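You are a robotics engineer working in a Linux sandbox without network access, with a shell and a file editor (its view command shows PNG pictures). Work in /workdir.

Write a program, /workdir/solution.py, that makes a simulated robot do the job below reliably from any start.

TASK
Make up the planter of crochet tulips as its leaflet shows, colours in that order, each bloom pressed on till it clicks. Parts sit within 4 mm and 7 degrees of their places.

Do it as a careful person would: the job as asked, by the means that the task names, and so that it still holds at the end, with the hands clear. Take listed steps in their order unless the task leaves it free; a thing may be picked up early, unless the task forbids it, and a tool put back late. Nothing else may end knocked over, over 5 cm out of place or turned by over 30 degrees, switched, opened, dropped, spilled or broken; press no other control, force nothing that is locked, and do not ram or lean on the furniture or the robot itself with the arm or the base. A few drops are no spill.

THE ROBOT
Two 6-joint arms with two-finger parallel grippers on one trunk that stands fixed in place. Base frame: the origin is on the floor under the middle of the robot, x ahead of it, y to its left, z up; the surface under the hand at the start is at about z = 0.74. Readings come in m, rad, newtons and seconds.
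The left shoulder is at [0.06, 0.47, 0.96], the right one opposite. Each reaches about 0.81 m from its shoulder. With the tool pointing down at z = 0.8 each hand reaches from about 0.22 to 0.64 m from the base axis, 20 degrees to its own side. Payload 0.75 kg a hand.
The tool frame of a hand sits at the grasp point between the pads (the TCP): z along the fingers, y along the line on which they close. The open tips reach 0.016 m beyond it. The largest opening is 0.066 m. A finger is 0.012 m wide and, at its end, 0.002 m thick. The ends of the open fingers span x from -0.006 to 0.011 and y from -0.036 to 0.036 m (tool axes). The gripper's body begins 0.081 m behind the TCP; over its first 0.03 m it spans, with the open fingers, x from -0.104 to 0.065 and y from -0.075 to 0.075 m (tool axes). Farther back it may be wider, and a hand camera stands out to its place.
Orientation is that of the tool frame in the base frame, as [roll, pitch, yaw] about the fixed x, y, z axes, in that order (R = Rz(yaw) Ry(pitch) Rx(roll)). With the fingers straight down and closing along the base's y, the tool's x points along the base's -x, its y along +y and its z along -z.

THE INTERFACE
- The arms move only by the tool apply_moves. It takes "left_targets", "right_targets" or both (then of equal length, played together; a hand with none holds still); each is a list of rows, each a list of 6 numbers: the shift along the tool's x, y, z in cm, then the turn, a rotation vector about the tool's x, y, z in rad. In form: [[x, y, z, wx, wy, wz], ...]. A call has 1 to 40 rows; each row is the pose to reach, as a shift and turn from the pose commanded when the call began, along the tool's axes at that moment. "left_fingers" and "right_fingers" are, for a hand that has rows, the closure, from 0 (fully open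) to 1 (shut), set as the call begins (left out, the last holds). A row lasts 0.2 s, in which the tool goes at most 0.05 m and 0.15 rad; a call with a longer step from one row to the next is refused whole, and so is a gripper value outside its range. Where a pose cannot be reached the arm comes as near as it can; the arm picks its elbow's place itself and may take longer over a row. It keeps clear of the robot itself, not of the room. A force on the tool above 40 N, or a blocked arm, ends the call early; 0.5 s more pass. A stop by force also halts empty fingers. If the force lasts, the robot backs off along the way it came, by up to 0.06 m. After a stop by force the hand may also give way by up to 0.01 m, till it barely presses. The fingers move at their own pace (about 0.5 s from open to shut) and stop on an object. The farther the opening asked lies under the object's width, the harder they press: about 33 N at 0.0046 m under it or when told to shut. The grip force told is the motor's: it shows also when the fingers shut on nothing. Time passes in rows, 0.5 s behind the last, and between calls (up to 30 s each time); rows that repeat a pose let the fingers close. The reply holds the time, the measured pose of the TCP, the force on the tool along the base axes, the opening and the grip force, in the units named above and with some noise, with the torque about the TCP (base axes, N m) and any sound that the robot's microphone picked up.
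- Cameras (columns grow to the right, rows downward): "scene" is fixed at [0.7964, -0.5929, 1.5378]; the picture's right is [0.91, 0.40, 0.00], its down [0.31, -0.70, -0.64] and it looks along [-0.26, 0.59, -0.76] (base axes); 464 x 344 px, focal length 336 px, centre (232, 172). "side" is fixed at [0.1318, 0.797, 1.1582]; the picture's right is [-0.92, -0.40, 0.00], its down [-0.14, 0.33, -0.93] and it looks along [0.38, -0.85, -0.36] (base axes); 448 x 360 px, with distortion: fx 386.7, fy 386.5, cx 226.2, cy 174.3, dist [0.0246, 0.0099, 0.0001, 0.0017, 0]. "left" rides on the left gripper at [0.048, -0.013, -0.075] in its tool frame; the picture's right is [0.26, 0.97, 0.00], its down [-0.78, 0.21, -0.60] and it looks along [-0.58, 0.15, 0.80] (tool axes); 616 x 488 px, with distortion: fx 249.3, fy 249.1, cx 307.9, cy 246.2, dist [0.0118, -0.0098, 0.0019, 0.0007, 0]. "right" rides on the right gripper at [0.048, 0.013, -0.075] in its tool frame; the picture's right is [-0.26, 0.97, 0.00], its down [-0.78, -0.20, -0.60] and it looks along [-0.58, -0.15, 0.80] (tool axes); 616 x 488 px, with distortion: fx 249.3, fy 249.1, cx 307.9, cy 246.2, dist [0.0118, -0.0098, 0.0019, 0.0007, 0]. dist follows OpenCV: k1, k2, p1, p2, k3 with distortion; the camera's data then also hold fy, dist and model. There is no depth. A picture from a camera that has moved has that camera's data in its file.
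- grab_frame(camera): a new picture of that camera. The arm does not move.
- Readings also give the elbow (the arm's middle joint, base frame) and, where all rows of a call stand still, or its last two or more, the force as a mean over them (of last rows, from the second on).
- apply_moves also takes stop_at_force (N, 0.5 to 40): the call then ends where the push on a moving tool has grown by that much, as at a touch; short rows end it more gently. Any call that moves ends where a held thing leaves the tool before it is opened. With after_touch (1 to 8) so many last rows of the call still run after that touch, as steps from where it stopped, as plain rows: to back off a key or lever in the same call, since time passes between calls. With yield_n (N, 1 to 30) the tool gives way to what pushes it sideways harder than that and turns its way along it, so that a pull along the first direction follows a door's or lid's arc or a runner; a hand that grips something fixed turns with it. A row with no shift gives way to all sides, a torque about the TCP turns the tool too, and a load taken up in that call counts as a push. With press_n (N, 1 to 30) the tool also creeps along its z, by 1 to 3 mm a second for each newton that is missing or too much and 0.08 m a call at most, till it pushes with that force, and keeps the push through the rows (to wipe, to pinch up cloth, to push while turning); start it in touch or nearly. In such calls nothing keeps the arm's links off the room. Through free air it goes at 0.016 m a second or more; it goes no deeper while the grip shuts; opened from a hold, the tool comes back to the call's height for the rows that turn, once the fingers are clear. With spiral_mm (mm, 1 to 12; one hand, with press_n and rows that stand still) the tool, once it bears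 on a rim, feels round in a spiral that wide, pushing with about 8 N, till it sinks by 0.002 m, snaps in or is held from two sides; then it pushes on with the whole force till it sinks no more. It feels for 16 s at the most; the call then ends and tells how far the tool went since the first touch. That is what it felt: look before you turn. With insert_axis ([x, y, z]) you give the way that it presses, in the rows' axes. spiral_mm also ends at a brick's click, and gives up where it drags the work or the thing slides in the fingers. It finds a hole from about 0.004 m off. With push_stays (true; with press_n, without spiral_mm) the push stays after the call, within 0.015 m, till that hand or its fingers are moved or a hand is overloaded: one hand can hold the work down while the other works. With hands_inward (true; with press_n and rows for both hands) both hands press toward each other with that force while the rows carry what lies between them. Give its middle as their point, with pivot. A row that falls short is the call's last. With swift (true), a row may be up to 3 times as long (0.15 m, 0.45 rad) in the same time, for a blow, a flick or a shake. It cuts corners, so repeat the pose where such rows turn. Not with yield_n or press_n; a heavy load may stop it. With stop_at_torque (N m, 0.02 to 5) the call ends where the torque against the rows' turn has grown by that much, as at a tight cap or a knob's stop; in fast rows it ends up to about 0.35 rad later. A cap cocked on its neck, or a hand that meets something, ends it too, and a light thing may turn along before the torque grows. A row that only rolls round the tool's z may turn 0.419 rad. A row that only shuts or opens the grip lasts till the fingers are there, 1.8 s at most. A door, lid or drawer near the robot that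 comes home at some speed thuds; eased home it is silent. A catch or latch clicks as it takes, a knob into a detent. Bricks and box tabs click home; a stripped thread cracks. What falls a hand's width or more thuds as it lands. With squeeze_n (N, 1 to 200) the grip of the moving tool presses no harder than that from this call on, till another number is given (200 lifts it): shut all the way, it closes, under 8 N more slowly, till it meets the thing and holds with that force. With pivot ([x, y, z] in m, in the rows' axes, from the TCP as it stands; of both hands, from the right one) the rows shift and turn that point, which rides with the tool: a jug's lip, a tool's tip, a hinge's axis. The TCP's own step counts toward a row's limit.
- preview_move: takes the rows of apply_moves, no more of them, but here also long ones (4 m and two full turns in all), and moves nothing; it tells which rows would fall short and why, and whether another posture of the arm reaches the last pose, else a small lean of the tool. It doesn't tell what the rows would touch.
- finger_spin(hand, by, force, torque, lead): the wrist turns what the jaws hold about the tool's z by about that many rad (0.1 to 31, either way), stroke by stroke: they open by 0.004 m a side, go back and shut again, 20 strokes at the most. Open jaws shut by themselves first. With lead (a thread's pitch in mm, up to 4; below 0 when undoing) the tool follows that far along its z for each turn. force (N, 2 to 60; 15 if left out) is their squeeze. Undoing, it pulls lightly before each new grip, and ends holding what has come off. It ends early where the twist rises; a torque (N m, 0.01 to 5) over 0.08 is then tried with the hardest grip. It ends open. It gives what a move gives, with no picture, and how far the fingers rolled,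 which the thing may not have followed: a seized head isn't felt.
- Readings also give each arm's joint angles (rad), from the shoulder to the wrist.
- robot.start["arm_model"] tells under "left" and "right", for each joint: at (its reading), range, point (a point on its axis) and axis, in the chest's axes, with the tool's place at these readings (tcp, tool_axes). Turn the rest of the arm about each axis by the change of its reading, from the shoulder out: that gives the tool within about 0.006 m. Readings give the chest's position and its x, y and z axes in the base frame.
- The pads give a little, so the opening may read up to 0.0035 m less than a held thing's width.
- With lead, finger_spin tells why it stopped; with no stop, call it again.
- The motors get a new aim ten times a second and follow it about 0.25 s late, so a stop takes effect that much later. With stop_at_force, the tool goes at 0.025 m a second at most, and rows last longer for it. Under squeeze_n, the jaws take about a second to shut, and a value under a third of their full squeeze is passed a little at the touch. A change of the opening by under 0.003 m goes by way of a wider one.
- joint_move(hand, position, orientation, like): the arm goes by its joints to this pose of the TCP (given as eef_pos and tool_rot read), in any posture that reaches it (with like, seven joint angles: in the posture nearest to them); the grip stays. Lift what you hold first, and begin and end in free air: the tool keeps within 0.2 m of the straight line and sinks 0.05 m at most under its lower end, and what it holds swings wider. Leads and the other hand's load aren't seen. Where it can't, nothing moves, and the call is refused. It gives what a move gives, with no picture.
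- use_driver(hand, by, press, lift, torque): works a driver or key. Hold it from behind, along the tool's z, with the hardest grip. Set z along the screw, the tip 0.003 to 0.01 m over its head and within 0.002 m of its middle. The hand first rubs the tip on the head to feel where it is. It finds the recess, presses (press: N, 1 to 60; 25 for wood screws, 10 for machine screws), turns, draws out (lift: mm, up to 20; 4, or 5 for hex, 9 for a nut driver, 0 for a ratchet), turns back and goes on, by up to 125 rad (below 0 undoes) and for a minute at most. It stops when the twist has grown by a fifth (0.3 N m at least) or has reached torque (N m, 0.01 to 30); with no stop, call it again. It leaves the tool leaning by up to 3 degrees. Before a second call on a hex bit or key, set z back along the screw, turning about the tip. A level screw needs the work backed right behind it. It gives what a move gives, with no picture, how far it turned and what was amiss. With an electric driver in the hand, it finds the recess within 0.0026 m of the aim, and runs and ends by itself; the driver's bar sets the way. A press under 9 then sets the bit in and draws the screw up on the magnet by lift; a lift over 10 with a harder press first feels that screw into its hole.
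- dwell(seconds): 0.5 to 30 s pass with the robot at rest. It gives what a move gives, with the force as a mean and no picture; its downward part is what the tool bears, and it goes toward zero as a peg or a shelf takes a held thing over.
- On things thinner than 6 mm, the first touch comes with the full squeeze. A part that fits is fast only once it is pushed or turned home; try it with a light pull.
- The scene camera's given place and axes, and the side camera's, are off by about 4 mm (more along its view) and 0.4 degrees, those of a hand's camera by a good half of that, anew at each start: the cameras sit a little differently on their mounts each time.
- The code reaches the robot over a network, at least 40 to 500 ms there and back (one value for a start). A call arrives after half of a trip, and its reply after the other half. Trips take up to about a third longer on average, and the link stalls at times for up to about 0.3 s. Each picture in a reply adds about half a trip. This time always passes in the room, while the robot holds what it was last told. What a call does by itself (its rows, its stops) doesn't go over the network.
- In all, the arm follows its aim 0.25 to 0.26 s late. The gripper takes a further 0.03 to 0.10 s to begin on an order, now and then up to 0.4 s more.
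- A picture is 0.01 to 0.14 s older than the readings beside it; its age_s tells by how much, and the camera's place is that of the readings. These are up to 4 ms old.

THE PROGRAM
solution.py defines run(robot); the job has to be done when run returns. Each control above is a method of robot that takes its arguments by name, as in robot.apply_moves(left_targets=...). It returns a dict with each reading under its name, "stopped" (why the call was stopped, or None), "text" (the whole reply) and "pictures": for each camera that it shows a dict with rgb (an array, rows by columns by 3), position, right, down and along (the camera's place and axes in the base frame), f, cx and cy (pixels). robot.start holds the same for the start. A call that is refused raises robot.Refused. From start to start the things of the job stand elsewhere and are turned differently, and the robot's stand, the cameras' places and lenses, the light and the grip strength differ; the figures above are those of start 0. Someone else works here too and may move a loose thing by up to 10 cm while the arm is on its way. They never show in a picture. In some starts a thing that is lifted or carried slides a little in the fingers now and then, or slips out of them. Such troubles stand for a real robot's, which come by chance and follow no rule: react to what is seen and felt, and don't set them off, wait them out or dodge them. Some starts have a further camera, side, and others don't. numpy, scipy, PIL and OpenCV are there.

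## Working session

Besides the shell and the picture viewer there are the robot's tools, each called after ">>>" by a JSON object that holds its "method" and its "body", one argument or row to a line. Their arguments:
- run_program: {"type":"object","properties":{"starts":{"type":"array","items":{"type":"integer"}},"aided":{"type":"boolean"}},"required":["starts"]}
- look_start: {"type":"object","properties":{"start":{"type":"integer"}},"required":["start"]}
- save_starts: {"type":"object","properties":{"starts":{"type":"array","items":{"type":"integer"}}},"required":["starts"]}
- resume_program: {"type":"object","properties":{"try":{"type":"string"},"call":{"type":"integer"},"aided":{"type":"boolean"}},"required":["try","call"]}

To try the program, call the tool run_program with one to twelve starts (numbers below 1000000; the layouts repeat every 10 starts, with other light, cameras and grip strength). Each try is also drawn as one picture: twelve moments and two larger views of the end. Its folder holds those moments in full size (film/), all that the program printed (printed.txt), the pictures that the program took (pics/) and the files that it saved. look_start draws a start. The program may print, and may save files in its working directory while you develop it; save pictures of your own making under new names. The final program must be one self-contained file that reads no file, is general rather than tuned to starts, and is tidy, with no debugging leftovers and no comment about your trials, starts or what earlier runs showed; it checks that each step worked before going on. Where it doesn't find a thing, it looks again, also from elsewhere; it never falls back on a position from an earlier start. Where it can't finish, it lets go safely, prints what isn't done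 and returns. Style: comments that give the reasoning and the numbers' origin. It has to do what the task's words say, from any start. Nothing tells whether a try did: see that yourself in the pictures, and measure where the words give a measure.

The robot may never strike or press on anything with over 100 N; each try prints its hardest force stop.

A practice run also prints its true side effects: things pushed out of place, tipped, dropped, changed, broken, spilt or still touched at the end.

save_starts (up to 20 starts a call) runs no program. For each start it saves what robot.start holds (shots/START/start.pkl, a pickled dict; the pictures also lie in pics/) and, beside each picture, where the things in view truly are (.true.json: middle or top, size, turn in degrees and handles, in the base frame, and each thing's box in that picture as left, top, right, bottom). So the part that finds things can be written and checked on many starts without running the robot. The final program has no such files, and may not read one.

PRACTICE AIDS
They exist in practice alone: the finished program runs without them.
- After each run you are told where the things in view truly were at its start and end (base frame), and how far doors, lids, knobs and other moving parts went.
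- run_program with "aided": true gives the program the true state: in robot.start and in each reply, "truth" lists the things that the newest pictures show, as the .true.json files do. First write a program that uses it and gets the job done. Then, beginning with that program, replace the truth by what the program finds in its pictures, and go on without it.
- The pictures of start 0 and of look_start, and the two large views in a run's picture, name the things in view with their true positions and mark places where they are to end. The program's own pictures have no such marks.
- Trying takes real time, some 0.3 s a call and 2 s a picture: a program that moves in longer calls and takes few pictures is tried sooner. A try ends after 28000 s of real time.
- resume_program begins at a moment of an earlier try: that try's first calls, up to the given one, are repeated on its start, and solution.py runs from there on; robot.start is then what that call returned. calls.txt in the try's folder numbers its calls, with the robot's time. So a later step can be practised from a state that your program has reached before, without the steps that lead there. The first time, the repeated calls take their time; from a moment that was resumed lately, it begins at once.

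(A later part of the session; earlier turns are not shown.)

>>> {"method": "run_program", "body": {
  "starts": [159,161,162,163,164,165,166,167,168,170],
  "aided": false
}}

```text
start 159: the program ran to its end; ended at 2080 s after 1012 calls; force stops 0; side effects: none; picture: runs/060_start159/film.png
truly, at the start (base frame, m): clay planter middle [0.565, 0.077, 0.763], turned -91.0 degrees; soil pad middle [0.454, 0.103, 0.766], turned -93.0 degrees; tulip stem middle [0.485, 0.309, 0.814], turned -88.0 degrees; leaf pair middle [0.489, 0.397, 0.776], turned -10.0 degrees; tulip stem middle [0.524, 0.309, 0.814], turned -88.0 degrees; leaf pair middle [0.587, 0.378, 0.776], turned 84.0 degrees; tulip stem middle [0.57, 0.31, 0.814], turned -88.0 degrees; leaf pair middle [0.736, 0.338, 0.776], turned 22.0 degrees; tulip stem middle [0.608, 0.313, 0.814], turned -88.0 degrees; leaf pair middle [0.404, 0.498, 0.776], turned 170.0 degrees; tulip stem middle [0.652, 0.312, 0.814], turned -88.0 degrees; leaf pair middle [0.671, 0.44, 0.776], turned -90.0 degrees; crochet toadstool middle [0.673, 0.166, 0.769], turned -114.0 degrees; tulip bloom middle [0.63, -0.302, 0.76], turned -135.0 degrees; tulip bloom middle [0.391, -0.168, 0.76], turned 75.0 degrees; tulip bloom middle [0.647, -0.024, 0.76], turned 13.0 degrees
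truly, at the end (base frame, m): clay planter middle [0.329, 0.061, 0.763], turned -91.0 degrees; soil pad middle [0.329, 0.062, 0.774], turned -91.0 degrees; tulip stem middle [0.336, -0.013, 0.843], turned 125.0 degrees; leaf pair middle [0.339, 0.087, 0.836], turned 90.0 degrees; tulip stem middle [0.321, 0.038, 0.831], turned 104.0 degrees; leaf pair middle [0.322, 0.138, 0.836], turned 89.0 degrees; tulip stem middle [0.338, 0.087, 0.831], turned 93.0 degrees; leaf pair middle [0.321, 0.038, 0.836], turned 90.0 degrees; tulip stem middle [0.322, 0.137, 0.843], turned 64.0 degrees; leaf pair middle [0.34, 0.187, 0.836], turned 89.0 degrees; tulip stem middle [0.339, 0.187, 0.821], turned -108.0 degrees; leaf pair middle [0.336, -0.013, 0.836], turned -91.0 degrees; crochet toadstool middle [0.319, -0.063, 0.809], turned -90.0 degrees; tulip bloom middle [0.339, 0.187, 0.897], turned -32.0 degrees; tulip bloom middle [0.322, 0.137, 0.919], turned 34.0 degrees; tulip bloom middle [0.338, 0.087, 0.907], turned 86.0 degrees
The leaflet shows, from the left: red, yellow, purple, white, pink
The planter is made up.

start 161: the program ran to its end; ended at 2416 s after 1244 calls; force stops 0; side effects: none; picture: runs/060_start161/film.png
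truly, at the start (base frame, m): clay planter middle [0.601, 0.064, 0.763], turned 85.0 degrees; soil pad middle [0.485, 0.098, 0.766], turned -96.0 degrees; tulip stem middle [0.51, 0.311, 0.814], turned -90.0 degrees; leaf pair middle [0.288, 0.41, 0.776], turned -72.0 degrees; tulip stem middle [0.549, 0.309, 0.814], turned -90.0 degrees; leaf pair middle [0.451, 0.423, 0.776], turned -60.0 degrees; tulip stem middle [0.595, 0.307, 0.814], turned -90.0 degrees; leaf pair middle [0.389, 0.31, 0.776], turned 175.0 degrees; tulip stem middle [0.633, 0.309, 0.814], turned -90.0 degrees; leaf pair middle [0.744, 0.375, 0.776], turned -23.0 degrees; tulip stem middle [0.676, 0.306, 0.814], turned -90.0 degrees; leaf pair middle [0.614, 0.447, 0.776], turned -19.0 degrees; crochet toadstool middle [0.385, 0.078, 0.769], turned 136.0 degrees; tulip bloom middle [0.643, -0.242, 0.76], turned -20.0 degrees; tulip bloom middle [0.406, -0.049, 0.76], turned 102.0 degrees; tulip bloom middle [0.444, -0.115, 0.76], turned -36.0 degrees
truly, at the end (base frame, m): clay planter middle [0.529, 0.064, 0.763], turned 101.0 degrees; soil pad middle [0.529, 0.063, 0.774], turned 101.0 degrees; tulip stem middle [0.551, -0.01, 0.844], turned 172.0 degrees; leaf pair middle [0.551, -0.009, 0.836], turned -78.0 degrees; tulip stem middle [0.526, 0.037, 0.831], turned 161.0 degrees; leaf pair middle [0.532, 0.089, 0.836], turned -79.0 degrees; tulip stem middle [0.532, 0.089, 0.831], turned 169.0 degrees; leaf pair middle [0.512, 0.186, 0.836], turned 102.0 degrees; tulip stem middle [0.506, 0.135, 0.843], turned 146.0 degrees; leaf pair middle [0.527, 0.037, 0.836], turned 102.0 degrees; tulip stem middle [0.512, 0.187, 0.821], turned -166.0 degrees; leaf pair middle [0.507, 0.136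, 0.836], turned -79.0 degrees; crochet toadstool middle [0.545, -0.061, 0.809], turned 112.0 degrees; tulip bloom middle [0.512, 0.187, 0.897], turned 32.0 degrees; tulip bloom middle [0.506, 0.135, 0.919], turned 26.0 degrees; tulip bloom middle [0.532, 0.089, 0.907], turned 24.0 degrees
The leaflet shows, from the left: red, yellow, purple, white, pink
Trouble: something keeps the hand from the leaf pair.
Trouble: something keeps the hand from the leaf pair.
Trouble: something keeps the hand from the pink bloom.
Trouble: something keeps the hand from the pink bloom.
Trouble: something keeps the hand from the pink bloom.
Not fitted as they should be: pink bloom

start 162: the program ran to its end; ended at 1999 s after 972 calls; force stops 0; side effects: none; picture: runs/060_start162/film.png
truly, at the start (base frame, m): clay planter middle [0.444, 0.168, 0.763], turned 176.0 degrees; soil pad middle [0.441, -0.073, 0.766], turned 21.0 degrees; tulip stem middle [0.45, 0.268, 0.814], turned -87.0 degrees; leaf pair middle [0.233, 0.22, 0.776], turned -113.0 degrees; tulip stem middle [0.489, 0.269, 0.814], turned -87.0 degrees; leaf pair middle [0.614, 0.404, 0.776], turned -87.0 degrees; tulip stem middle [0.535, 0.269, 0.814], turned -87.0 degrees; leaf pair middle [0.663, 0.153, 0.776], turned -31.0 degrees; tulip stem middle [0.573, 0.273, 0.814], turned -87.0 degrees; leaf pair middle [0.483, 0.363, 0.776], turned 136.0 degrees; tulip stem middle [0.617, 0.272, 0.814], turned -87.0 degrees; leaf pair middle [0.764, 0.477, 0.776], turned 132.0 degrees; crochet toadstool middle [0.712, 0.357, 0.769], turned 106.0 degrees; tulip bloom middle [0.592, 0.061, 0.76], turned 83.0 degrees; tulip bloom middle [0.677, -0.156, 0.76], turned -151.0 degrees; tulip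 bloom middle [0.576, -0.259, 0.76], turned 87.0 degrees
truly, at the end (base frame, m): clay planter middle [0.421, 0.079, 0.763], turned -168.0 degrees; soil pad middle [0.422, 0.08, 0.774], turned 12.0 degrees; tulip stem middle [0.546, 0.097, 0.821], turned 177.0 degrees; leaf pair middle [0.351, 0.057, 0.836], turned 14.0 degrees; tulip stem middle [0.494, 0.102, 0.843], turned -104.0 degrees; leaf pair middle [0.449, 0.076, 0.836], turned -168.0 degrees; tulip stem middle [0.448, 0.077, 0.831], turned -98.0 degrees; leaf pair middle [0.397, 0.082, 0.836], turned 12.0 degrees; tulip stem middle [0.396, 0.083, 0.831], turned -99.0 degrees; leaf pair middle [0.546, 0.097, 0.836], turned 8.0 degrees; tulip stem middle [0.35, 0.057, 0.843], turned -94.0 degrees; leaf pair middle [0.495, 0.103, 0.836], turned 11.0 degrees; crochet toadstool middle [0.299, 0.062, 0.809], turned 133.0 degrees; tulip bloom middle [0.546, 0.097, 0.897], turned -176.0 degrees; tulip bloom middle [0.494, 0.102, 0.919], turned -110.0 degrees; tulip bloom middle [0.448, 0.077, 0.907], turned 170.0 degrees
The leaflet shows, from the left: red, yellow, purple, white, pink
Trouble: something keeps the hand from the red bloom.
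While fitting the yellow bloom: something holds the right hand back.
Trouble: the yellow bloom did not go in.
The planter is made up.

start 163: the program ran to its end; ended at 2256 s after 1037 calls; force stops 0; side effects: none; picture: runs/060_start163/film.png
truly, at the start (base frame, m): clay planter middle [0.614, 0.125, 0.763], turned -92.0 degrees; soil pad middle [0.444, 0.073, 0.766], turned 88.0 degrees; tulip stem middle [0.442, 0.348, 0.814], turned -96.0 degrees; leaf pair middle [0.43, 0.582, 0.776], turned -70.0 degrees; tulip stem middle [0.481, 0.343, 0.814], turned -96.0 degrees; leaf pair middle [0.449, 0.494, 0.776], turned -157.0 degrees; tulip stem middle [0.527, 0.337, 0.814], turned -96.0 degrees; leaf pair middle [0.782, 0.479, 0.776], turned 158.0 degrees; tulip stem middle [0.565, 0.334, 0.814], turned -96.0 degrees; leaf pair middle [0.713, 0.41, 0.776], turned 2.0 degrees; tulip stem middle [0.608, 0.327, 0.814], turned -96.0 degrees; leaf pair middle [0.555, 0.427, 0.776], turned -130.0 degrees; crochet toadstool middle [0.517, 0.222, 0.769], turned -120.0 degrees; tulip bloom middle [0.282, 0.041, 0.76], turned 172.0 degrees; tulip bloom middle [0.726, -0.18, 0.76], turned 17.0 degrees; tulip bloom middle [0.49, -0.265, 0.76], turned 145.0 degrees
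truly, at the end (base frame, m): clay planter middle [0.433, 0.046, 0.763], turned -105.0 degrees; soil pad middle [0.432, 0.045, 0.774], turned 75.0 degrees; tulip stem middle [0.42, -0.029, 0.843], turned 124.0 degrees; leaf pair middle [0.42, -0.029, 0.836], turned -106.0 degrees; tulip stem middle [0.417, 0.023, 0.831], turned 118.0 degrees; leaf pair middle [0.447, 0.067, 0.836], turned 75.0 degrees; tulip stem middle [0.446, 0.067, 0.831], turned 123.0 degrees; leaf pair middle [0.418, 0.023, 0.836], turned 76.0 degrees; tulip stem middle [0.472, 0.164, 0.821], turned 141.0 degrees; leaf pair middle [0.444, 0.12, 0.836], turned -105.0 degrees; tulip stem middle [0.444, 0.12, 0.843], turned -124.0 degrees; leaf pair middle [0.473, 0.163, 0.836], turned -105.0 degrees; crochet toadstool middle [0.391, -0.073, 0.809], turned -142.0 degrees; tulip bloom middle [0.472, 0.164, 0.897], turned -164.0 degrees; tulip bloom middle [0.444, 0.12, 0.919], turned 49.0 degrees; tulip bloom middle [0.446, 0.067, 0.907], turned -130.0 degrees
The leaflet shows, from the left: red, yellow, purple, white, pink
The planter is made up.

start 164: the program ran to its end; ended at 2022 s after 998 calls; force stops 1, the hardest at 44 N; side effects: none; picture: runs/060_start164/film.png
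truly, at the start (base frame, m): clay planter middle [0.573, 0.125, 0.763], turned -84.0 degrees; soil pad middle [0.354, 0.069, 0.766], turned -96.0 degrees; tulip stem middle [0.52, 0.367, 0.814], turned -85.0 degrees; leaf pair middle [0.355, 0.431, 0.776], turned 179.0 degrees; tulip stem middle [0.559, 0.369, 0.814], turned -85.0 degrees; leaf pair middle [0.625, 0.471, 0.776], turned 77.0 degrees; tulip stem middle [0.605, 0.372, 0.814], turned -85.0 degrees; leaf pair middle [0.438, 0.556, 0.776], turned -121.0 degrees; tulip stem middle [0.643, 0.376, 0.814], turned -85.0 degrees; leaf pair middle [0.685, 0.568, 0.776], turned -90.0 degrees; tulip stem middle [0.687, 0.377, 0.814], turned -85.0 degrees; leaf pair middle [0.675, 0.281, 0.776], turned 137.0 degrees; crochet toadstool middle [0.423, 0.267, 0.769], turned 83.0 degrees; tulip bloom middle [0.678, 0.066, 0.76], turned -35.0 degrees; tulip bloom middle [0.478, 0.071, 0.76], turned 116.0 degrees; tulip bloom middle [0.449, -0.131, 0.76], turned -20.0 degrees
truly, at the end (base frame, m): clay planter middle [0.347, 0.124, 0.763], turned -83.0 degrees; soil pad middle [0.345, 0.125, 0.774], turned 98.0 degrees; tulip stem middle [0.363, 0.052, 0.843], turned 101.0 degrees; leaf pair middle [0.336, 0.25, 0.836], turned 98.0 degrees; tulip stem middle [0.341, 0.099, 0.831], turned 70.0 degrees; leaf pair middle [0.363, 0.051, 0.836], turned 98.0 degrees; tulip stem middle [0.35, 0.151, 0.831], turned 93.0 degrees; leaf pair middle [0.349, 0.151, 0.836], turned -84.0 degrees; tulip stem middle [0.327, 0.198, 0.843], turned 77.0 degrees; leaf pair middle [0.328, 0.198, 0.836], turned -83.0 degrees; tulip stem middle [0.337, 0.25, 0.821], turned -118.0 degrees; leaf pair middle [0.34, 0.099, 0.836], turned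 94.0 degrees; crochet toadstool middle [0.353, 0.0, 0.809], turned 103.0 degrees; tulip bloom middle [0.337, 0.25, 0.897], turned -146.0 degrees; tulip bloom middle [0.327, 0.198, 0.919], turned -160.0 degrees; tulip bloom middle [0.35, 0.151, 0.907], turned 44.0 degrees
The leaflet shows, from the left: red, yellow, purple, white, pink
The planter has left its place.
Trouble: the planter is not where it was.
Trouble: something keeps the hand from the leaf pair.
Trouble: something keeps the hand from the red bloom.
The planter is made up.

start 165: the program ran to its end; ended at 1672 s after 859 calls; force stops 0; side effects: none; picture: runs/060_start165/film.png
truly, at the start (base frame, m): clay planter middle [0.59, -0.024, 0.763], turned 88.0 degrees; soil pad middle [0.339, -0.002, 0.766], turned 9.0 degrees; tulip stem middle [0.478, 0.177, 0.814], turned -90.0 degrees; leaf pair middle [0.345, 0.363, 0.776], turned -59.0 degrees; tulip stem middle [0.517, 0.176, 0.814], turned -90.0 degrees; leaf pair middle [0.304, 0.205, 0.776], turned -84.0 degrees; tulip stem middle [0.563, 0.174, 0.814], turned -90.0 degrees; leaf pair middle [0.734, 0.217, 0.776], turned 3.0 degrees; tulip stem middle [0.601, 0.176, 0.814], turned -90.0 degrees; leaf pair middle [0.547, 0.349, 0.776], turned 93.0 degrees; tulip stem middle [0.645, 0.173, 0.814], turned -90.0 degrees; leaf pair middle [0.676, 0.344, 0.776], turned 12.0 degrees; crochet toadstool middle [0.438, 0.11, 0.769], turned 42.0 degrees; tulip bloom middle [0.301, -0.261, 0.76], turned 16.0 degrees; tulip bloom middle [0.329, -0.117, 0.76], turned 115.0 degrees; tulip bloom middle [0.441, -0.404, 0.76], turned 166.0 degrees
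truly, at the end (base frame, m): clay planter middle [0.526, -0.027, 0.763], turned 72.0 degrees; soil pad middle [0.527, -0.026, 0.774], turned 72.0 degrees; tulip stem middle [0.512, -0.1, 0.843], turned -136.0 degrees; leaf pair middle [0.543, -0.005, 0.836], turned 73.0 degrees; tulip stem middle [0.512, -0.048, 0.831], turned -138.0 degrees; leaf pair middle [0.512, -0.101, 0.836], turned -107.0 degrees; tulip stem middle [0.542, -0.005, 0.831], turned -167.0 degrees; leaf pair middle [0.513, -0.048, 0.836], turned 73.0 degrees; tulip stem middle [0.573, 0.09, 0.821], turned -81.0 degrees; leaf pair middle [0.573, 0.091, 0.836], turned 72.0 degrees; tulip stem middle [0.542, 0.047, 0.843], turned -61.0 degrees; leaf pair middle [0.543, 0.047, 0.836], turned 73.0 degrees; crochet toadstool middle [0.482, -0.143, 0.809], turned 101.0 degrees; tulip bloom middle [0.573, 0.09, 0.897], turned -80.0 degrees; tulip bloom middle [0.542, 0.047, 0.919], turned 176.0 degrees; tulip bloom middle [0.542, -0.005, 0.907], turned -104.0 degrees
The leaflet shows, from the left: red, yellow, purple, white, pink
The planter is made up.

start 166: the program ran to its end; ended at 1981 s after 968 calls; force stops 0; side effects: none; picture: runs/060_start166/film.png
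truly, at the start (base frame, m): clay planter middle [0.615, -0.139, 0.763], turned -83.0 degrees; soil pad middle [0.486, -0.126, 0.766], turned -97.0 degrees; tulip stem middle [0.489, 0.164, 0.814], turned -87.0 degrees; leaf pair middle [0.47, 0.248, 0.776], turned 45.0 degrees; tulip stem middle [0.528, 0.164, 0.814], turned -87.0 degrees; leaf pair middle [0.354, 0.034, 0.776], turned 88.0 degrees; tulip stem middle [0.574, 0.165, 0.814], turned -87.0 degrees; leaf pair middle [0.337, 0.167, 0.776], turned -29.0 degrees; tulip stem middle [0.612, 0.168, 0.814], turned -87.0 degrees; leaf pair middle [0.511, 0.362, 0.776], turned 134.0 degrees; tulip stem middle [0.655, 0.168, 0.814], turned -87.0 degrees; leaf pair middle [0.728, 0.273, 0.776], turned 161.0 degrees; crochet toadstool middle [0.582, 0.278, 0.769], turned -56.0 degrees; tulip bloom middle [0.344, -0.325, 0.76], turned -48.0 degrees; tulip bloom middle [0.278, -0.172, 0.76], turned -99.0 degrees; tulip bloom middle [0.306, -0.059, 0.76], turned 17.0 degrees
truly, at the end (base frame, m): clay planter middle [0.463, -0.05, 0.763], turned -113.0 degrees; soil pad middle [0.465, -0.05, 0.774], turned -113.0 degrees; tulip stem middle [0.442, -0.122, 0.843], turned -140.0 degrees; leaf pair middle [0.443, -0.123, 0.836], turned 67.0 degrees; tulip stem middle [0.447, -0.07, 0.831], turned 170.0 degrees; leaf pair middle [0.482, -0.03, 0.836], turned 68.0 degrees; tulip stem middle [0.482, -0.03, 0.831], turned -159.0 degrees; leaf pair middle [0.522, 0.061, 0.836], turned 68.0 degrees; tulip stem middle [0.522, 0.062, 0.821], turned -102.0 degrees; leaf pair middle [0.488, 0.022, 0.836], turned 68.0 degrees; tulip stem middle [0.487, 0.022, 0.843], turned -96.0 degrees; leaf pair middle [0.448, -0.069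, 0.836], turned -112.0 degrees; crochet toadstool middle [0.408, -0.161, 0.809], turned -6.0 degrees; tulip bloom middle [0.522, 0.062, 0.897], turned -116.0 degrees; tulip bloom middle [0.487, 0.022, 0.919], turned -167.0 degrees; tulip bloom middle [0.482, -0.03, 0.907], turned 151.0 degrees
The leaflet shows, from the left: red, yellow, purple, white, pink
While fitting the leaf pair: something holds the left hand back.
Trouble: the leaf pair did not go in.
While fitting the leaf pair: something holds the left hand back.
Trouble: the leaf pair did not go in.
The planter is made up.

start 167: the program ran to its end; ended at 2114 s after 1042 calls; force stops 0; side effects: none; picture: runs/060_start167/film.png
truly, at the start (base frame, m): clay planter middle [0.566, -0.049, 0.763], turned -90.0 degrees; soil pad middle [0.37, -0.101, 0.766], turned 90.0 degrees; tulip stem middle [0.484, 0.203, 0.814], turned -95.0 degrees; leaf pair middle [0.315, 0.316, 0.776], turned 87.0 degrees; tulip stem middle [0.523, 0.198, 0.814], turned -95.0 degrees; leaf pair middle [0.417, 0.376, 0.776], turned -30.0 degrees; tulip stem middle [0.569, 0.193, 0.814], turned -95.0 degrees; leaf pair middle [0.758, 0.277, 0.776], turned 51.0 degrees; tulip stem middle [0.607, 0.192, 0.814], turned -95.0 degrees; leaf pair middle [0.209, 0.154, 0.776], turned -130.0 degrees; tulip stem middle [0.65, 0.185, 0.814], turned -95.0 degrees; leaf pair middle [0.641, 0.388, 0.776], turned -10.0 degrees; crochet toadstool middle [0.557, 0.272, 0.769], turned 133.0 degrees; tulip bloom middle [0.488, -0.346, 0.76], turned -44.0 degrees; tulip bloom middle [0.443, -0.244, 0.76], turned -79.0 degrees; tulip bloom middle [0.639, -0.07, 0.76], turned 5.0 degrees
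truly, at the end (base frame, m): clay planter middle [0.393, -0.007, 0.763], turned -120.0 degrees; soil pad middle [0.393, -0.007, 0.774], turned 60.0 degrees; tulip stem middle [0.363, -0.076, 0.843], turned -151.0 degrees; leaf pair middle [0.424, 0.061, 0.836], turned 60.0 degrees; tulip stem middle [0.374, -0.025, 0.831], turned 144.0 degrees; leaf pair middle [0.463, 0.097, 0.836], turned 61.0 degrees; tulip stem middle [0.413, 0.01, 0.831], turned 148.0 degrees; leaf pair middle [0.413, 0.009, 0.836], turned 60.0 degrees; tulip stem middle [0.463, 0.097, 0.821], turned 152.0 degrees; leaf pair middle [0.373, -0.025, 0.836], turned 56.0 degrees; tulip stem middle [0.424, 0.062, 0.843], turned -117.0 degrees; leaf pair middle [0.363, -0.076, 0.836], turned 59.0 degrees; crochet toadstool middle [0.324, -0.112, 0.809], turned 93.0 degrees; tulip bloom middle [0.463, 0.097, 0.897], turned -92.0 degrees; tulip bloom middle [0.424, 0.062, 0.919], turned -175.0 degrees; tulip bloom middle [0.413, 0.01, 0.907], turned 77.0 degrees
The leaflet shows, from the left: red, yellow, purple, white, pink
Trouble: the yellow bloom did not go in.
Trouble: something keeps the hand from the purple bloom.
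The planter is made up.

start 168: the program ran to its end; ended at 1887 s after 859 calls; force stops 0; side effects: none; picture: runs/060_start168/film.png
truly, at the start (base frame, m): clay planter middle [0.552, -0.06, 0.763], turned 96.0 degrees; soil pad middle [0.445, 0.05, 0.766], turned -90.0 degrees; tulip stem middle [0.471, 0.261, 0.814], turned -94.0 degrees; leaf pair middle [0.522, 0.429, 0.776], turned 74.0 degrees; tulip stem middle [0.51, 0.258, 0.814], turned -94.0 degrees; leaf pair middle [0.532, 0.152, 0.776], turned 177.0 degrees; tulip stem middle [0.556, 0.253, 0.814], turned -94.0 degrees; leaf pair middle [0.292, 0.219, 0.776], turned 61.0 degrees; tulip stem middle [0.594, 0.252, 0.814], turned -94.0 degrees; leaf pair middle [0.623, 0.383, 0.776], turned -104.0 degrees; tulip stem middle [0.637, 0.246, 0.814], turned -94.0 degrees; leaf pair middle [0.382, 0.434, 0.776], turned 154.0 degrees; crochet toadstool middle [0.676, 0.141, 0.769], turned -6.0 degrees; tulip bloom middle [0.674, -0.175, 0.76], turned 35.0 degrees; tulip bloom middle [0.384, -0.167, 0.76], turned -82.0 degrees; tulip bloom middle [0.674, 0.052, 0.76], turned -55.0 degrees
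truly, at the end (base frame, m): clay planter middle [0.365, 0.012, 0.763], turned 65.0 degrees; soil pad middle [0.365, 0.01, 0.774], turned -114.0 degrees; tulip stem middle [0.341, -0.061, 0.843], turned 135.0 degrees; leaf pair middle [0.342, -0.062, 0.836], turned 67.0 degrees; tulip stem middle [0.348, -0.009, 0.831], turned 122.0 degrees; leaf pair middle [0.384, 0.03, 0.836], turned -113.0 degrees; tulip stem middle [0.383, 0.03, 0.831], turned 139.0 degrees; leaf pair middle [0.348, -0.009, 0.836], turned -114.0 degrees; tulip stem middle [0.424, 0.121, 0.821], turned 141.0 degrees; leaf pair middle [0.389, 0.082, 0.836], turned -115.0 degrees; tulip stem middle [0.388, 0.082, 0.843], turned -53.0 degrees; leaf pair middle [0.425, 0.12, 0.836], turned 67.0 degrees; crochet toadstool middle [0.306, -0.1, 0.809], turned 33.0 degrees; tulip bloom middle [0.424, 0.121, 0.897], turned 35.0 degrees; tulip bloom middle [0.388, 0.082, 0.919], turned 49.0 degrees; tulip bloom middle [0.383, 0.03, 0.907], turned -5.0 degrees
The leaflet shows, from the left: red, yellow, purple, white, pink
The planter is made up.

start 170: the program ran to its end; ended at 1926 s after 906 calls; force stops 0; side effects: none; picture: runs/060_start170/film.png
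truly, at the start (base frame, m): clay planter middle [0.561, -0.029, 0.763], turned -94.0 degrees; soil pad middle [0.449, -0.032, 0.766], turned -95.0 degrees; tulip stem middle [0.484, 0.173, 0.814], turned -87.0 degrees; leaf pair middle [0.385, 0.372, 0.776], turned 102.0 degrees; tulip stem middle [0.524, 0.174, 0.814], turned -87.0 degrees; leaf pair middle [0.629, 0.311, 0.776], turned 122.0 degrees; tulip stem middle [0.57, 0.175, 0.814], turned -87.0 degrees; leaf pair middle [0.752, 0.285, 0.776], turned -144.0 degrees; tulip stem middle [0.608, 0.178, 0.814], turned -87.0 degrees; leaf pair middle [0.435, 0.265, 0.776], turned -83.0 degrees; tulip stem middle [0.651, 0.177, 0.814], turned -87.0 degrees; leaf pair middle [0.543, 0.359, 0.776], turned -13.0 degrees; crochet toadstool middle [0.364, 0.159, 0.769], turned 75.0 degrees; tulip bloom middle [0.646, -0.225, 0.76], turned 17.0 degrees; tulip bloom middle [0.481, -0.249, 0.76], turned 111.0 degrees; tulip bloom middle [0.545, -0.308, 0.76], turned 111.0 degrees
truly, at the end (base frame, m): clay planter middle [0.374, -0.058, 0.763], turned -122.0 degrees; soil pad middle [0.375, -0.058, 0.774], turned -123.0 degrees; tulip stem middle [0.341, -0.126, 0.843], turned 162.0 degrees; leaf pair middle [0.409, 0.009, 0.836], turned -122.0 degrees; tulip stem middle [0.355, -0.074, 0.831], turned 163.0 degrees; leaf pair middle [0.395, -0.042, 0.836], turned 56.0 degrees; tulip stem middle [0.395, -0.041, 0.831], turned 177.0 degrees; leaf pair middle [0.355, -0.075, 0.836], turned -122.0 degrees; tulip stem middle [0.449, 0.043, 0.821], turned -123.0 degrees; leaf pair middle [0.341, -0.126, 0.836], turned 56.0 degrees; tulip stem middle [0.409, 0.01, 0.843], turned -99.0 degrees; leaf pair middle [0.449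, 0.043, 0.836], turned 58.0 degrees; crochet toadstool middle [0.301, -0.159, 0.809], turned 135.0 degrees; tulip bloom middle [0.449, 0.043, 0.897], turned 6.0 degrees; tulip bloom middle [0.409, 0.01, 0.919], turned -174.0 degrees; tulip bloom middle [0.395, -0.041, 0.907], turned -117.0 degrees
The leaflet shows, from the left: red, yellow, purple, white, pink
The red bloom has left its place.
Trouble: the red bloom is not where it was.
The planter is made up.
```

View /workdir/runs/060_start161/film.png

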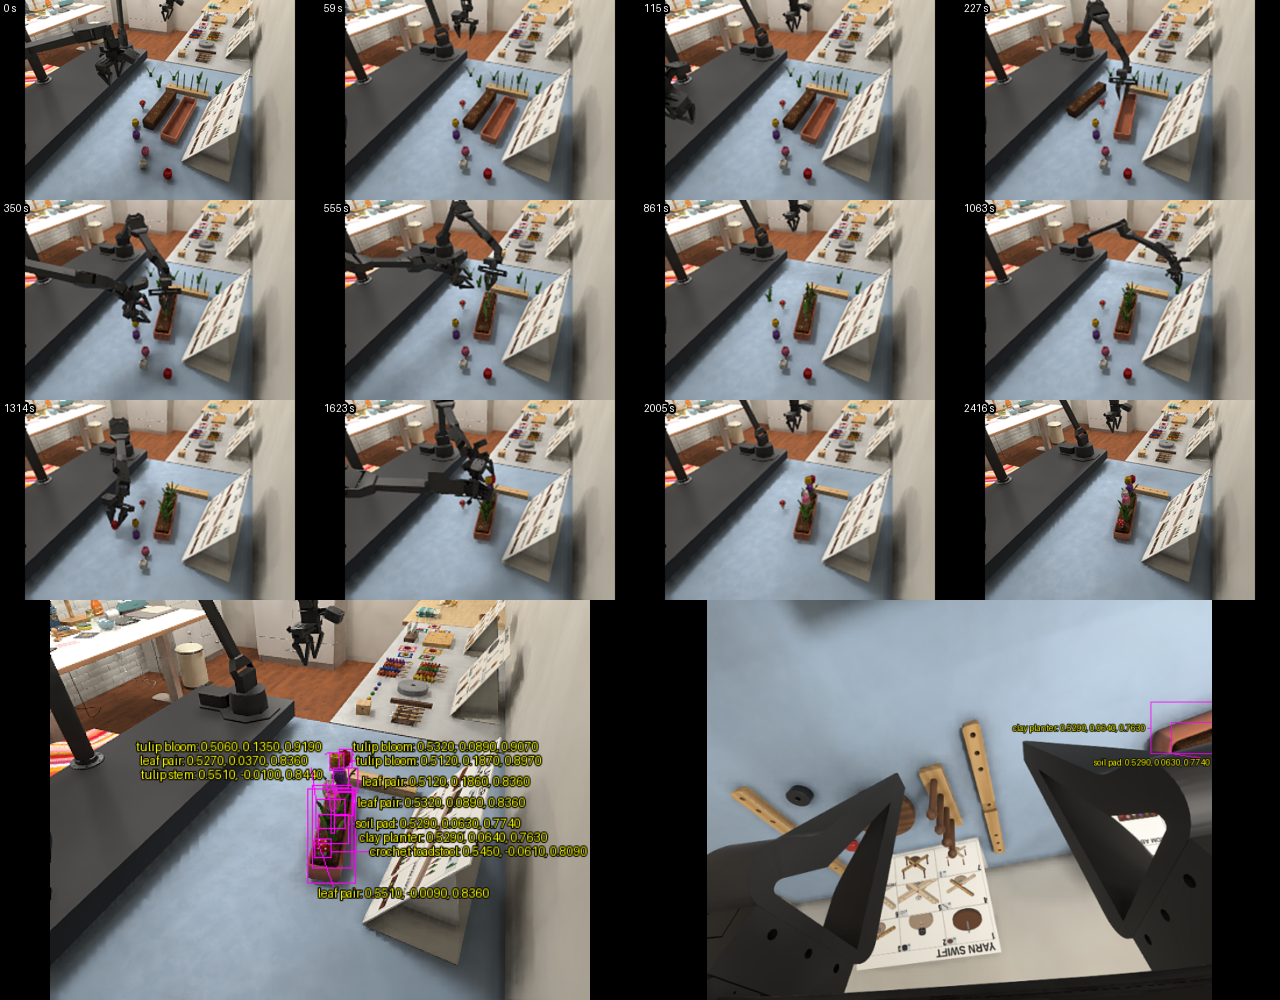

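```bash
cd /workdir; cp solution.py sol_060.py; cp -r src src_060; ls runs/060_start161 runs/060_start161/film; ls runs/060_start161/pics | wc -l; tail -5 runs/060_start161/calls.txt | cut -c1-250; grep -n "snap" runs/060_start161/calls.txt | cut -c1-200
```

```text
runs/060_start161:
calls.txt
film
film.png
pics
printed.txt
solution.py

runs/060_start161/film:
00_0s.png
01_59s.png
02_115s.png
03_227s.png
04_350s.png
05_555s.png
06_861s.png
07_1063s.png
08_1314s.png
09_1623s.png
10_2005s.png
11_2416s.png
660
1240 2397.6 s apply_moves
1241 2397.7 s grab_frame
1242 2402.5 s apply_moves
1243 2402.6 s grab_frame
1244 2415.8 s apply_moves
```

```bash
cd /workdir; ls runs/060_start161/pics | tail -4; cat runs/060_start161/pics/$(ls runs/060_start161/pics | grep json | tail -1) | cut -c1-700; echo; awk '{printf "%s:%s%s ", $1,$2,($4=="grab_frame"?"G":"")} ' runs/060_start161/calls.txt | tr ' ' '\n' | tail -330 | tr '\n' ' '; cat mont.py | head -20
```

```text
996_right.json
996_right.png
999_right.json
999_right.png
{"position": [0.4816, -0.1029, 0.9869], "right": [-0.7024, 0.6812, 0.2063], "down": [0.2744, -0.0082, 0.9616], "along": [0.6568, 0.732, -0.1811], "f": 249.3, "cx": 307.9, "cy": 246.2, "fy": 249.1, "dist": [0.0118, -0.0098, 0.0019, 0.0007, 0], "model": "radial", "age_s": 0.019}

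915:1770.9G 916:1776.7 917:1778.2 918:1783.1 919:1783.2G 920:1789.2 921:1789.3G 922:1795.4 923:1795.5G 924:1801.0 925:1801.1G 926:1805.8 927:1810.9 928:1811.0G 929:1815.8 930:1815.9G 931:1824.2 932:1824.3G 933:1829.1 934:1829.3G 935:1830.6 936:1834.0 937:1834.2G 938:1836.5 939:1838.7 940:1839.9 941:1841.1 942:1842.1 943:1842.2G 944:1847.5 945:1847.6G 946:1849.0 947:1849.2G 948:1849.4G 949:1851.1 950:1852.3 951:1853.6 952:1854.8 953:1854.9G 954:1855.1G 955:1856.9 956:1860.3 957:1860.4G 958:1860.6G 959:1865.9 960:1867.0 961:1871.1 962:1871.2G 963:1877.0 964:1877.1G 965:1878.5 966:1883.2 967:1883.3G 968:1885.6 969:1887.8 970:1889.0 971:1890.2 972:1891.6 973:1892.9 974:1894.1 975:1895.1 976:1895.2G 977:1900.4 978:1900.5G 979:1902.0 980:1902.1G 981:1902.3G 982:1904.3 983:1905.5 984:1906.7 985:1908.1 986:1910.5 987:1913.9 988:1914.0G 989:1914.2G 990:1919.8 991:1920.8 992:1923.7 993:1923.8G 994:1928.6 995:1928.7G 996:1930.1 997:1935.8 998:1935.9G 999:1938.2 1000:1940.5 1001:1941.7 1002:1942.9 1003:1943.9 1004:1944.0G 1005:1949.2 1006:1949.3G 1007:1951.3 1008:1951.4G 1009:1951.7G 1010:1953.2 1011:1954.6 1012:1955.8 1013:1957.5 1014:1957.6G 1015:1957.8G 1016:1959.5 1017:1960.8 1018:1962.0 1019:1963.2 1020:1963.3G 1021:1963.5G 1022:1965.6 1023:1968.8 1024:1968.9G 1025:1969.2G 1026:1974.5 1027:1979.7 1028:1984.0 1029:1984.0G 1030:1990.7 1031:1990.7G 1032:1994.2 1033:1994.2G 1034:2000.0 1035:2000.1G 1036:2005.2 1037:2006.3 1038:2011.3 1039:2011.4G 1040:2016.0 1041:2016.1G 1042:2024.1 1043:2024.2G 1044:2029.0 1045:2029.0G 1046:2030.4 1047:2033.9 1048:2034.0G 1049:2036.4 1050:2038.6 1051:2039.8 1052:2041.1 1053:2042.3 1054:2043.5 1055:2044.7 1056:2045.5 1057:2047.9 1058:2048.0G 1059:2053.4 1060:2054.6 1061:2059.6 1062:2059.7G 1063:2065.1 1064:2065.2G 1065:2066.7 1066:2070.8 1067:2070.9G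 1068:2073.2 1069:2075.5 1070:2076.9 1071:2078.1 1072:2079.3 1073:2080.5 1074:2081.7 1075:2082.5 1076:2084.9 1077:2085.1G 1078:2090.7 1079:2091.8 1080:2097.0 1081:2097.1G 1082:2102.4 1083:2102.6G 1084:2104.0 1085:2107.4 1086:2107.5G 1087:2109.9 1088:2112.1 1089:2113.3 1090:2114.5 1091:2115.5 1092:2115.6G 1093:2120.9 1094:2121.0G 1095:2122.5 1096:2122.6G 1097:2122.8G 1098:2124.2 1099:2125.4 1100:2126.6 1101:2127.8 1102:2127.9G 1103:2128.1G 1104:2129.3 1105:2132.5 1106:2132.6G 1107:2132.9G 1108:2138.2 1109:2139.3 1110:2142.5 1111:2142.6G 1112:2147.4 1113:2147.5G 1114:2148.9 1115:2151.4 1116:2151.5G 1117:2153.8 1118:2156.0 1119:2157.2 1120:2158.4 1121:2159.7 1122:2160.7 1123:2160.8G 1124:2166.0 1125:2166.1G 1126:2167.1 1127:2167.2G 1128:2167.4G 1129:2169.6 1130:2171.0 1131:2172.2 1132:2172.3G 1133:2172.6G 1134:2173.8 1135:2176.8 1136:2176.9G 1137:2177.1G 1138:2182.4 1139:2183.5 1140:2189.0 1141:2189.1G 1142:2194.5 1143:2194.6G 1144:2196.0 1145:2198.4 1146:2198.5G 1147:2200.8 1148:2203.1 1149:2204.1 1150:2204.2G 1151:2209.4 1152:2209.5G 1153:2210.9 1154:2211.1G 1155:2211.3G 1156:2212.8 1157:2214.1 1158:2215.3 1159:2215.4G 1160:2215.7G 1161:2217.2 1162:2220.4 1163:2220.5G 1164:2220.7G 1165:2226.0 1166:2231.2 1167:2235.7 1168:2235.8G 1169:2242.2 1170:2242.3G 1171:2249.2 1172:2249.3G 1173:2255.7 1174:2255.8G 1175:2260.2 1176:2261.2 1177:2266.5 1178:2266.6G 1179:2271.4 1180:2271.5G 1181:2277.6 1182:2282.6 1183:2282.7G 1184:2285.1 1185:2287.5 1186:2288.7 1187:2289.9 1188:2291.1 1189:2292.5 1190:2293.7 1191:2295.3 1192:2297.9 1193:2298.0G 1194:2302.2 1195:2308.1 1196:2308.2G 1197:2308.4G 1198:2310.7 1199:2312.9 1200:2315.1 1201:2317.3 1202:2319.5 1203:2321.7 1204:2324.1 1205:2326.3 1206:2328.5 1207:2330.9 1208:2333.2 1209:2335.4 1210:2336.8 1211:2338.0 1212:2339.2 1213:2340.4 1214:2341.6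 1215:2342.8 1216:2344.1 1217:2345.3 1218:2346.5 1219:2347.7 1220:2349.0 1221:2350.0 1222:2350.1G 1223:2350.3G 1224:2351.9 1225:2355.1 1226:2355.2G 1227:2355.4G 1228:2361.4 1229:2366.4 1230:2370.7 1231:2370.8G 1232:2377.2 1233:2377.3G 1234:2379.7 1235:2379.8G 1236:2386.4 1237:2386.5G 1238:2391.3 1239:2392.4 1240:2397.6 1241:2397.7G 1242:2402.5 1243:2402.6G 1244:2415.8 import sys,cv2,numpy as np,glob
def mont(ims,cols,out='/workdir/v/m.png',labels=None):
    h=max(i.shape[0] for i in ims); w=max(i.shape[1] for i in ims)
    rows=(len(ims)+cols-1)//cols
    M=np.zeros((rows*h,cols*w,3),np.uint8)
    for k,i in enumerate(ims):
        y,x=k//cols*h,k%cols*w
        M[y:y+i.shape[0],x:x+i.shape[1]]=i
        if labels: cv2.putText(M,str(labels[k]),(x+3,y+14),0,0.5,(0,0,0),3); cv2.putText(M,str(labels[k]),(x+3,y+14),0,0.5,(0,255,255),1)
    cv2.imwrite(out,M)
if __name__=='__main__':
    cols=int(sys.argv[1]); sc=float(sys.argv[2]); fs=sys.argv[3:]
    ims=[cv2.imread(f) for f in fs]
    ims=[cv2.rotate(i,cv2.ROTATE_180) if ('left' in f or 'right' in f) else i for i,f in zip(ims,fs)]
    mont([cv2.resize(i,None,fx=sc,fy=sc,interpolation=cv2.INTER_AREA if sc<1 else cv2.INTER_CUBIC) for i in ims],cols,labels=[f.split('/')[-1][:-4] for f in fs])
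```

```bash
cd /workdir; P=runs/060_start161/pics; python3 mont.py 3 0.85 $P/1046_*.png $P/1049_*.png $P/1059_*.png $P/1068_*.png $P/1078_*.png $P/1087_*.png $P/1093_*.png $P/1242_*.png $P/1244_*.png; for k in 1046 1049 1059 1068 1078 1087 1093 1117 1124 1147 1151; do echo $k $(cut -c1-140 $P/${k}_*.json); done
```

```text
1046
1049
1059
1068
1078 {"position": [0.4691, 0.1267, 1.0182], "right": [0.7397, 0.6384, -0.2124], "down": [0.2626, 0.0165, 0.9647], "along": [0.6195, -0.7695, -0.1
1087 {"position": [0.4947, -0.1177, 0.9734], "right": [-0.8741, 0.4511, 0.1803], "down": [0.1855, -0.0331, 0.9821], "along": [0.4491, 0.8918, -0.
1093
1117
1124
1147 {"position": [0.5503, -0.1844, 0.9325], "right": [-0.9673, 0.123, 0.222], "down": [0.2195, -0.0337, 0.9751], "along": [0.1274, 0.9918, 0.005
1151[ WARN:0@0.034] global loadsave.cpp:275 findDecoder imread_('runs/060_start161/pics/1046_*.png'): can't open/read file: check file path/integrity
[ WARN:0@0.034] global loadsave.cpp:275 findDecoder imread_('runs/060_start161/pics/1049_*.png'): can't open/read file: check file path/integrity
[ WARN:0@0.034] global loadsave.cpp:275 findDecoder imread_('runs/060_start161/pics/1059_*.png'): can't open/read file: check file path/integrity
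[ WARN:0@0.034] global loadsave.cpp:275 findDecoder imread_('runs/060_start161/pics/1068_*.png'): can't open/read file: check file path/integrity
[ WARN:0@0.065] global loadsave.cpp:275 findDecoder imread_('runs/060_start161/pics/1093_*.png'): can't open/read file: check file path/integrity
[ WARN:0@0.065] global loadsave.cpp:275 findDecoder imread_('runs/060_start161/pics/1242_*.png'): can't open/read file: check file path/integrity
Traceback (most recent call last):
  File "/workdir/mont.py", line 15, in <module>
    mont([cv2.resize(i,None,fx=sc,fy=sc,interpolation=cv2.INTER_AREA if sc<1 else cv2.INTER_CUBIC) for i in ims],cols,labels=[f.split('/')[-1][:-4] for f in fs])
          ~~~~~~~~~~^^^^^^^^^^^^^^^^^^^^^^^^^^^^^^^^^^^^^^^^^^^^^^^^^^^^^^^^^^^^^^^^^^^^^^^^^^^^^^
cv2.error: OpenCV(4.12.0) /io/opencv/modules/imgproc/src/resize.cpp:4208: error: (-215:Assertion failed) !ssize.empty() in function 'resize'

cut: 'runs/060_start161/pics/1046_*.json': No such file or directory
cut: 'runs/060_start161/pics/1049_*.json': No such file or directory
cut: 'runs/060_start161/pics/1059_*.json': No such file or directory
cut: 'runs/060_start161/pics/1068_*.json': No such file or directory
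cut: 'runs/060_start161/pics/1093_*.json': No such file or directory
cut: 'runs/060_start161/pics/1117_*.json': No such file or directory
cut: 'runs/060_start161/pics/1124_*.json': No such file or directory
cut: 'runs/060_start161/pics/1151_*.json': No such file or directory
```

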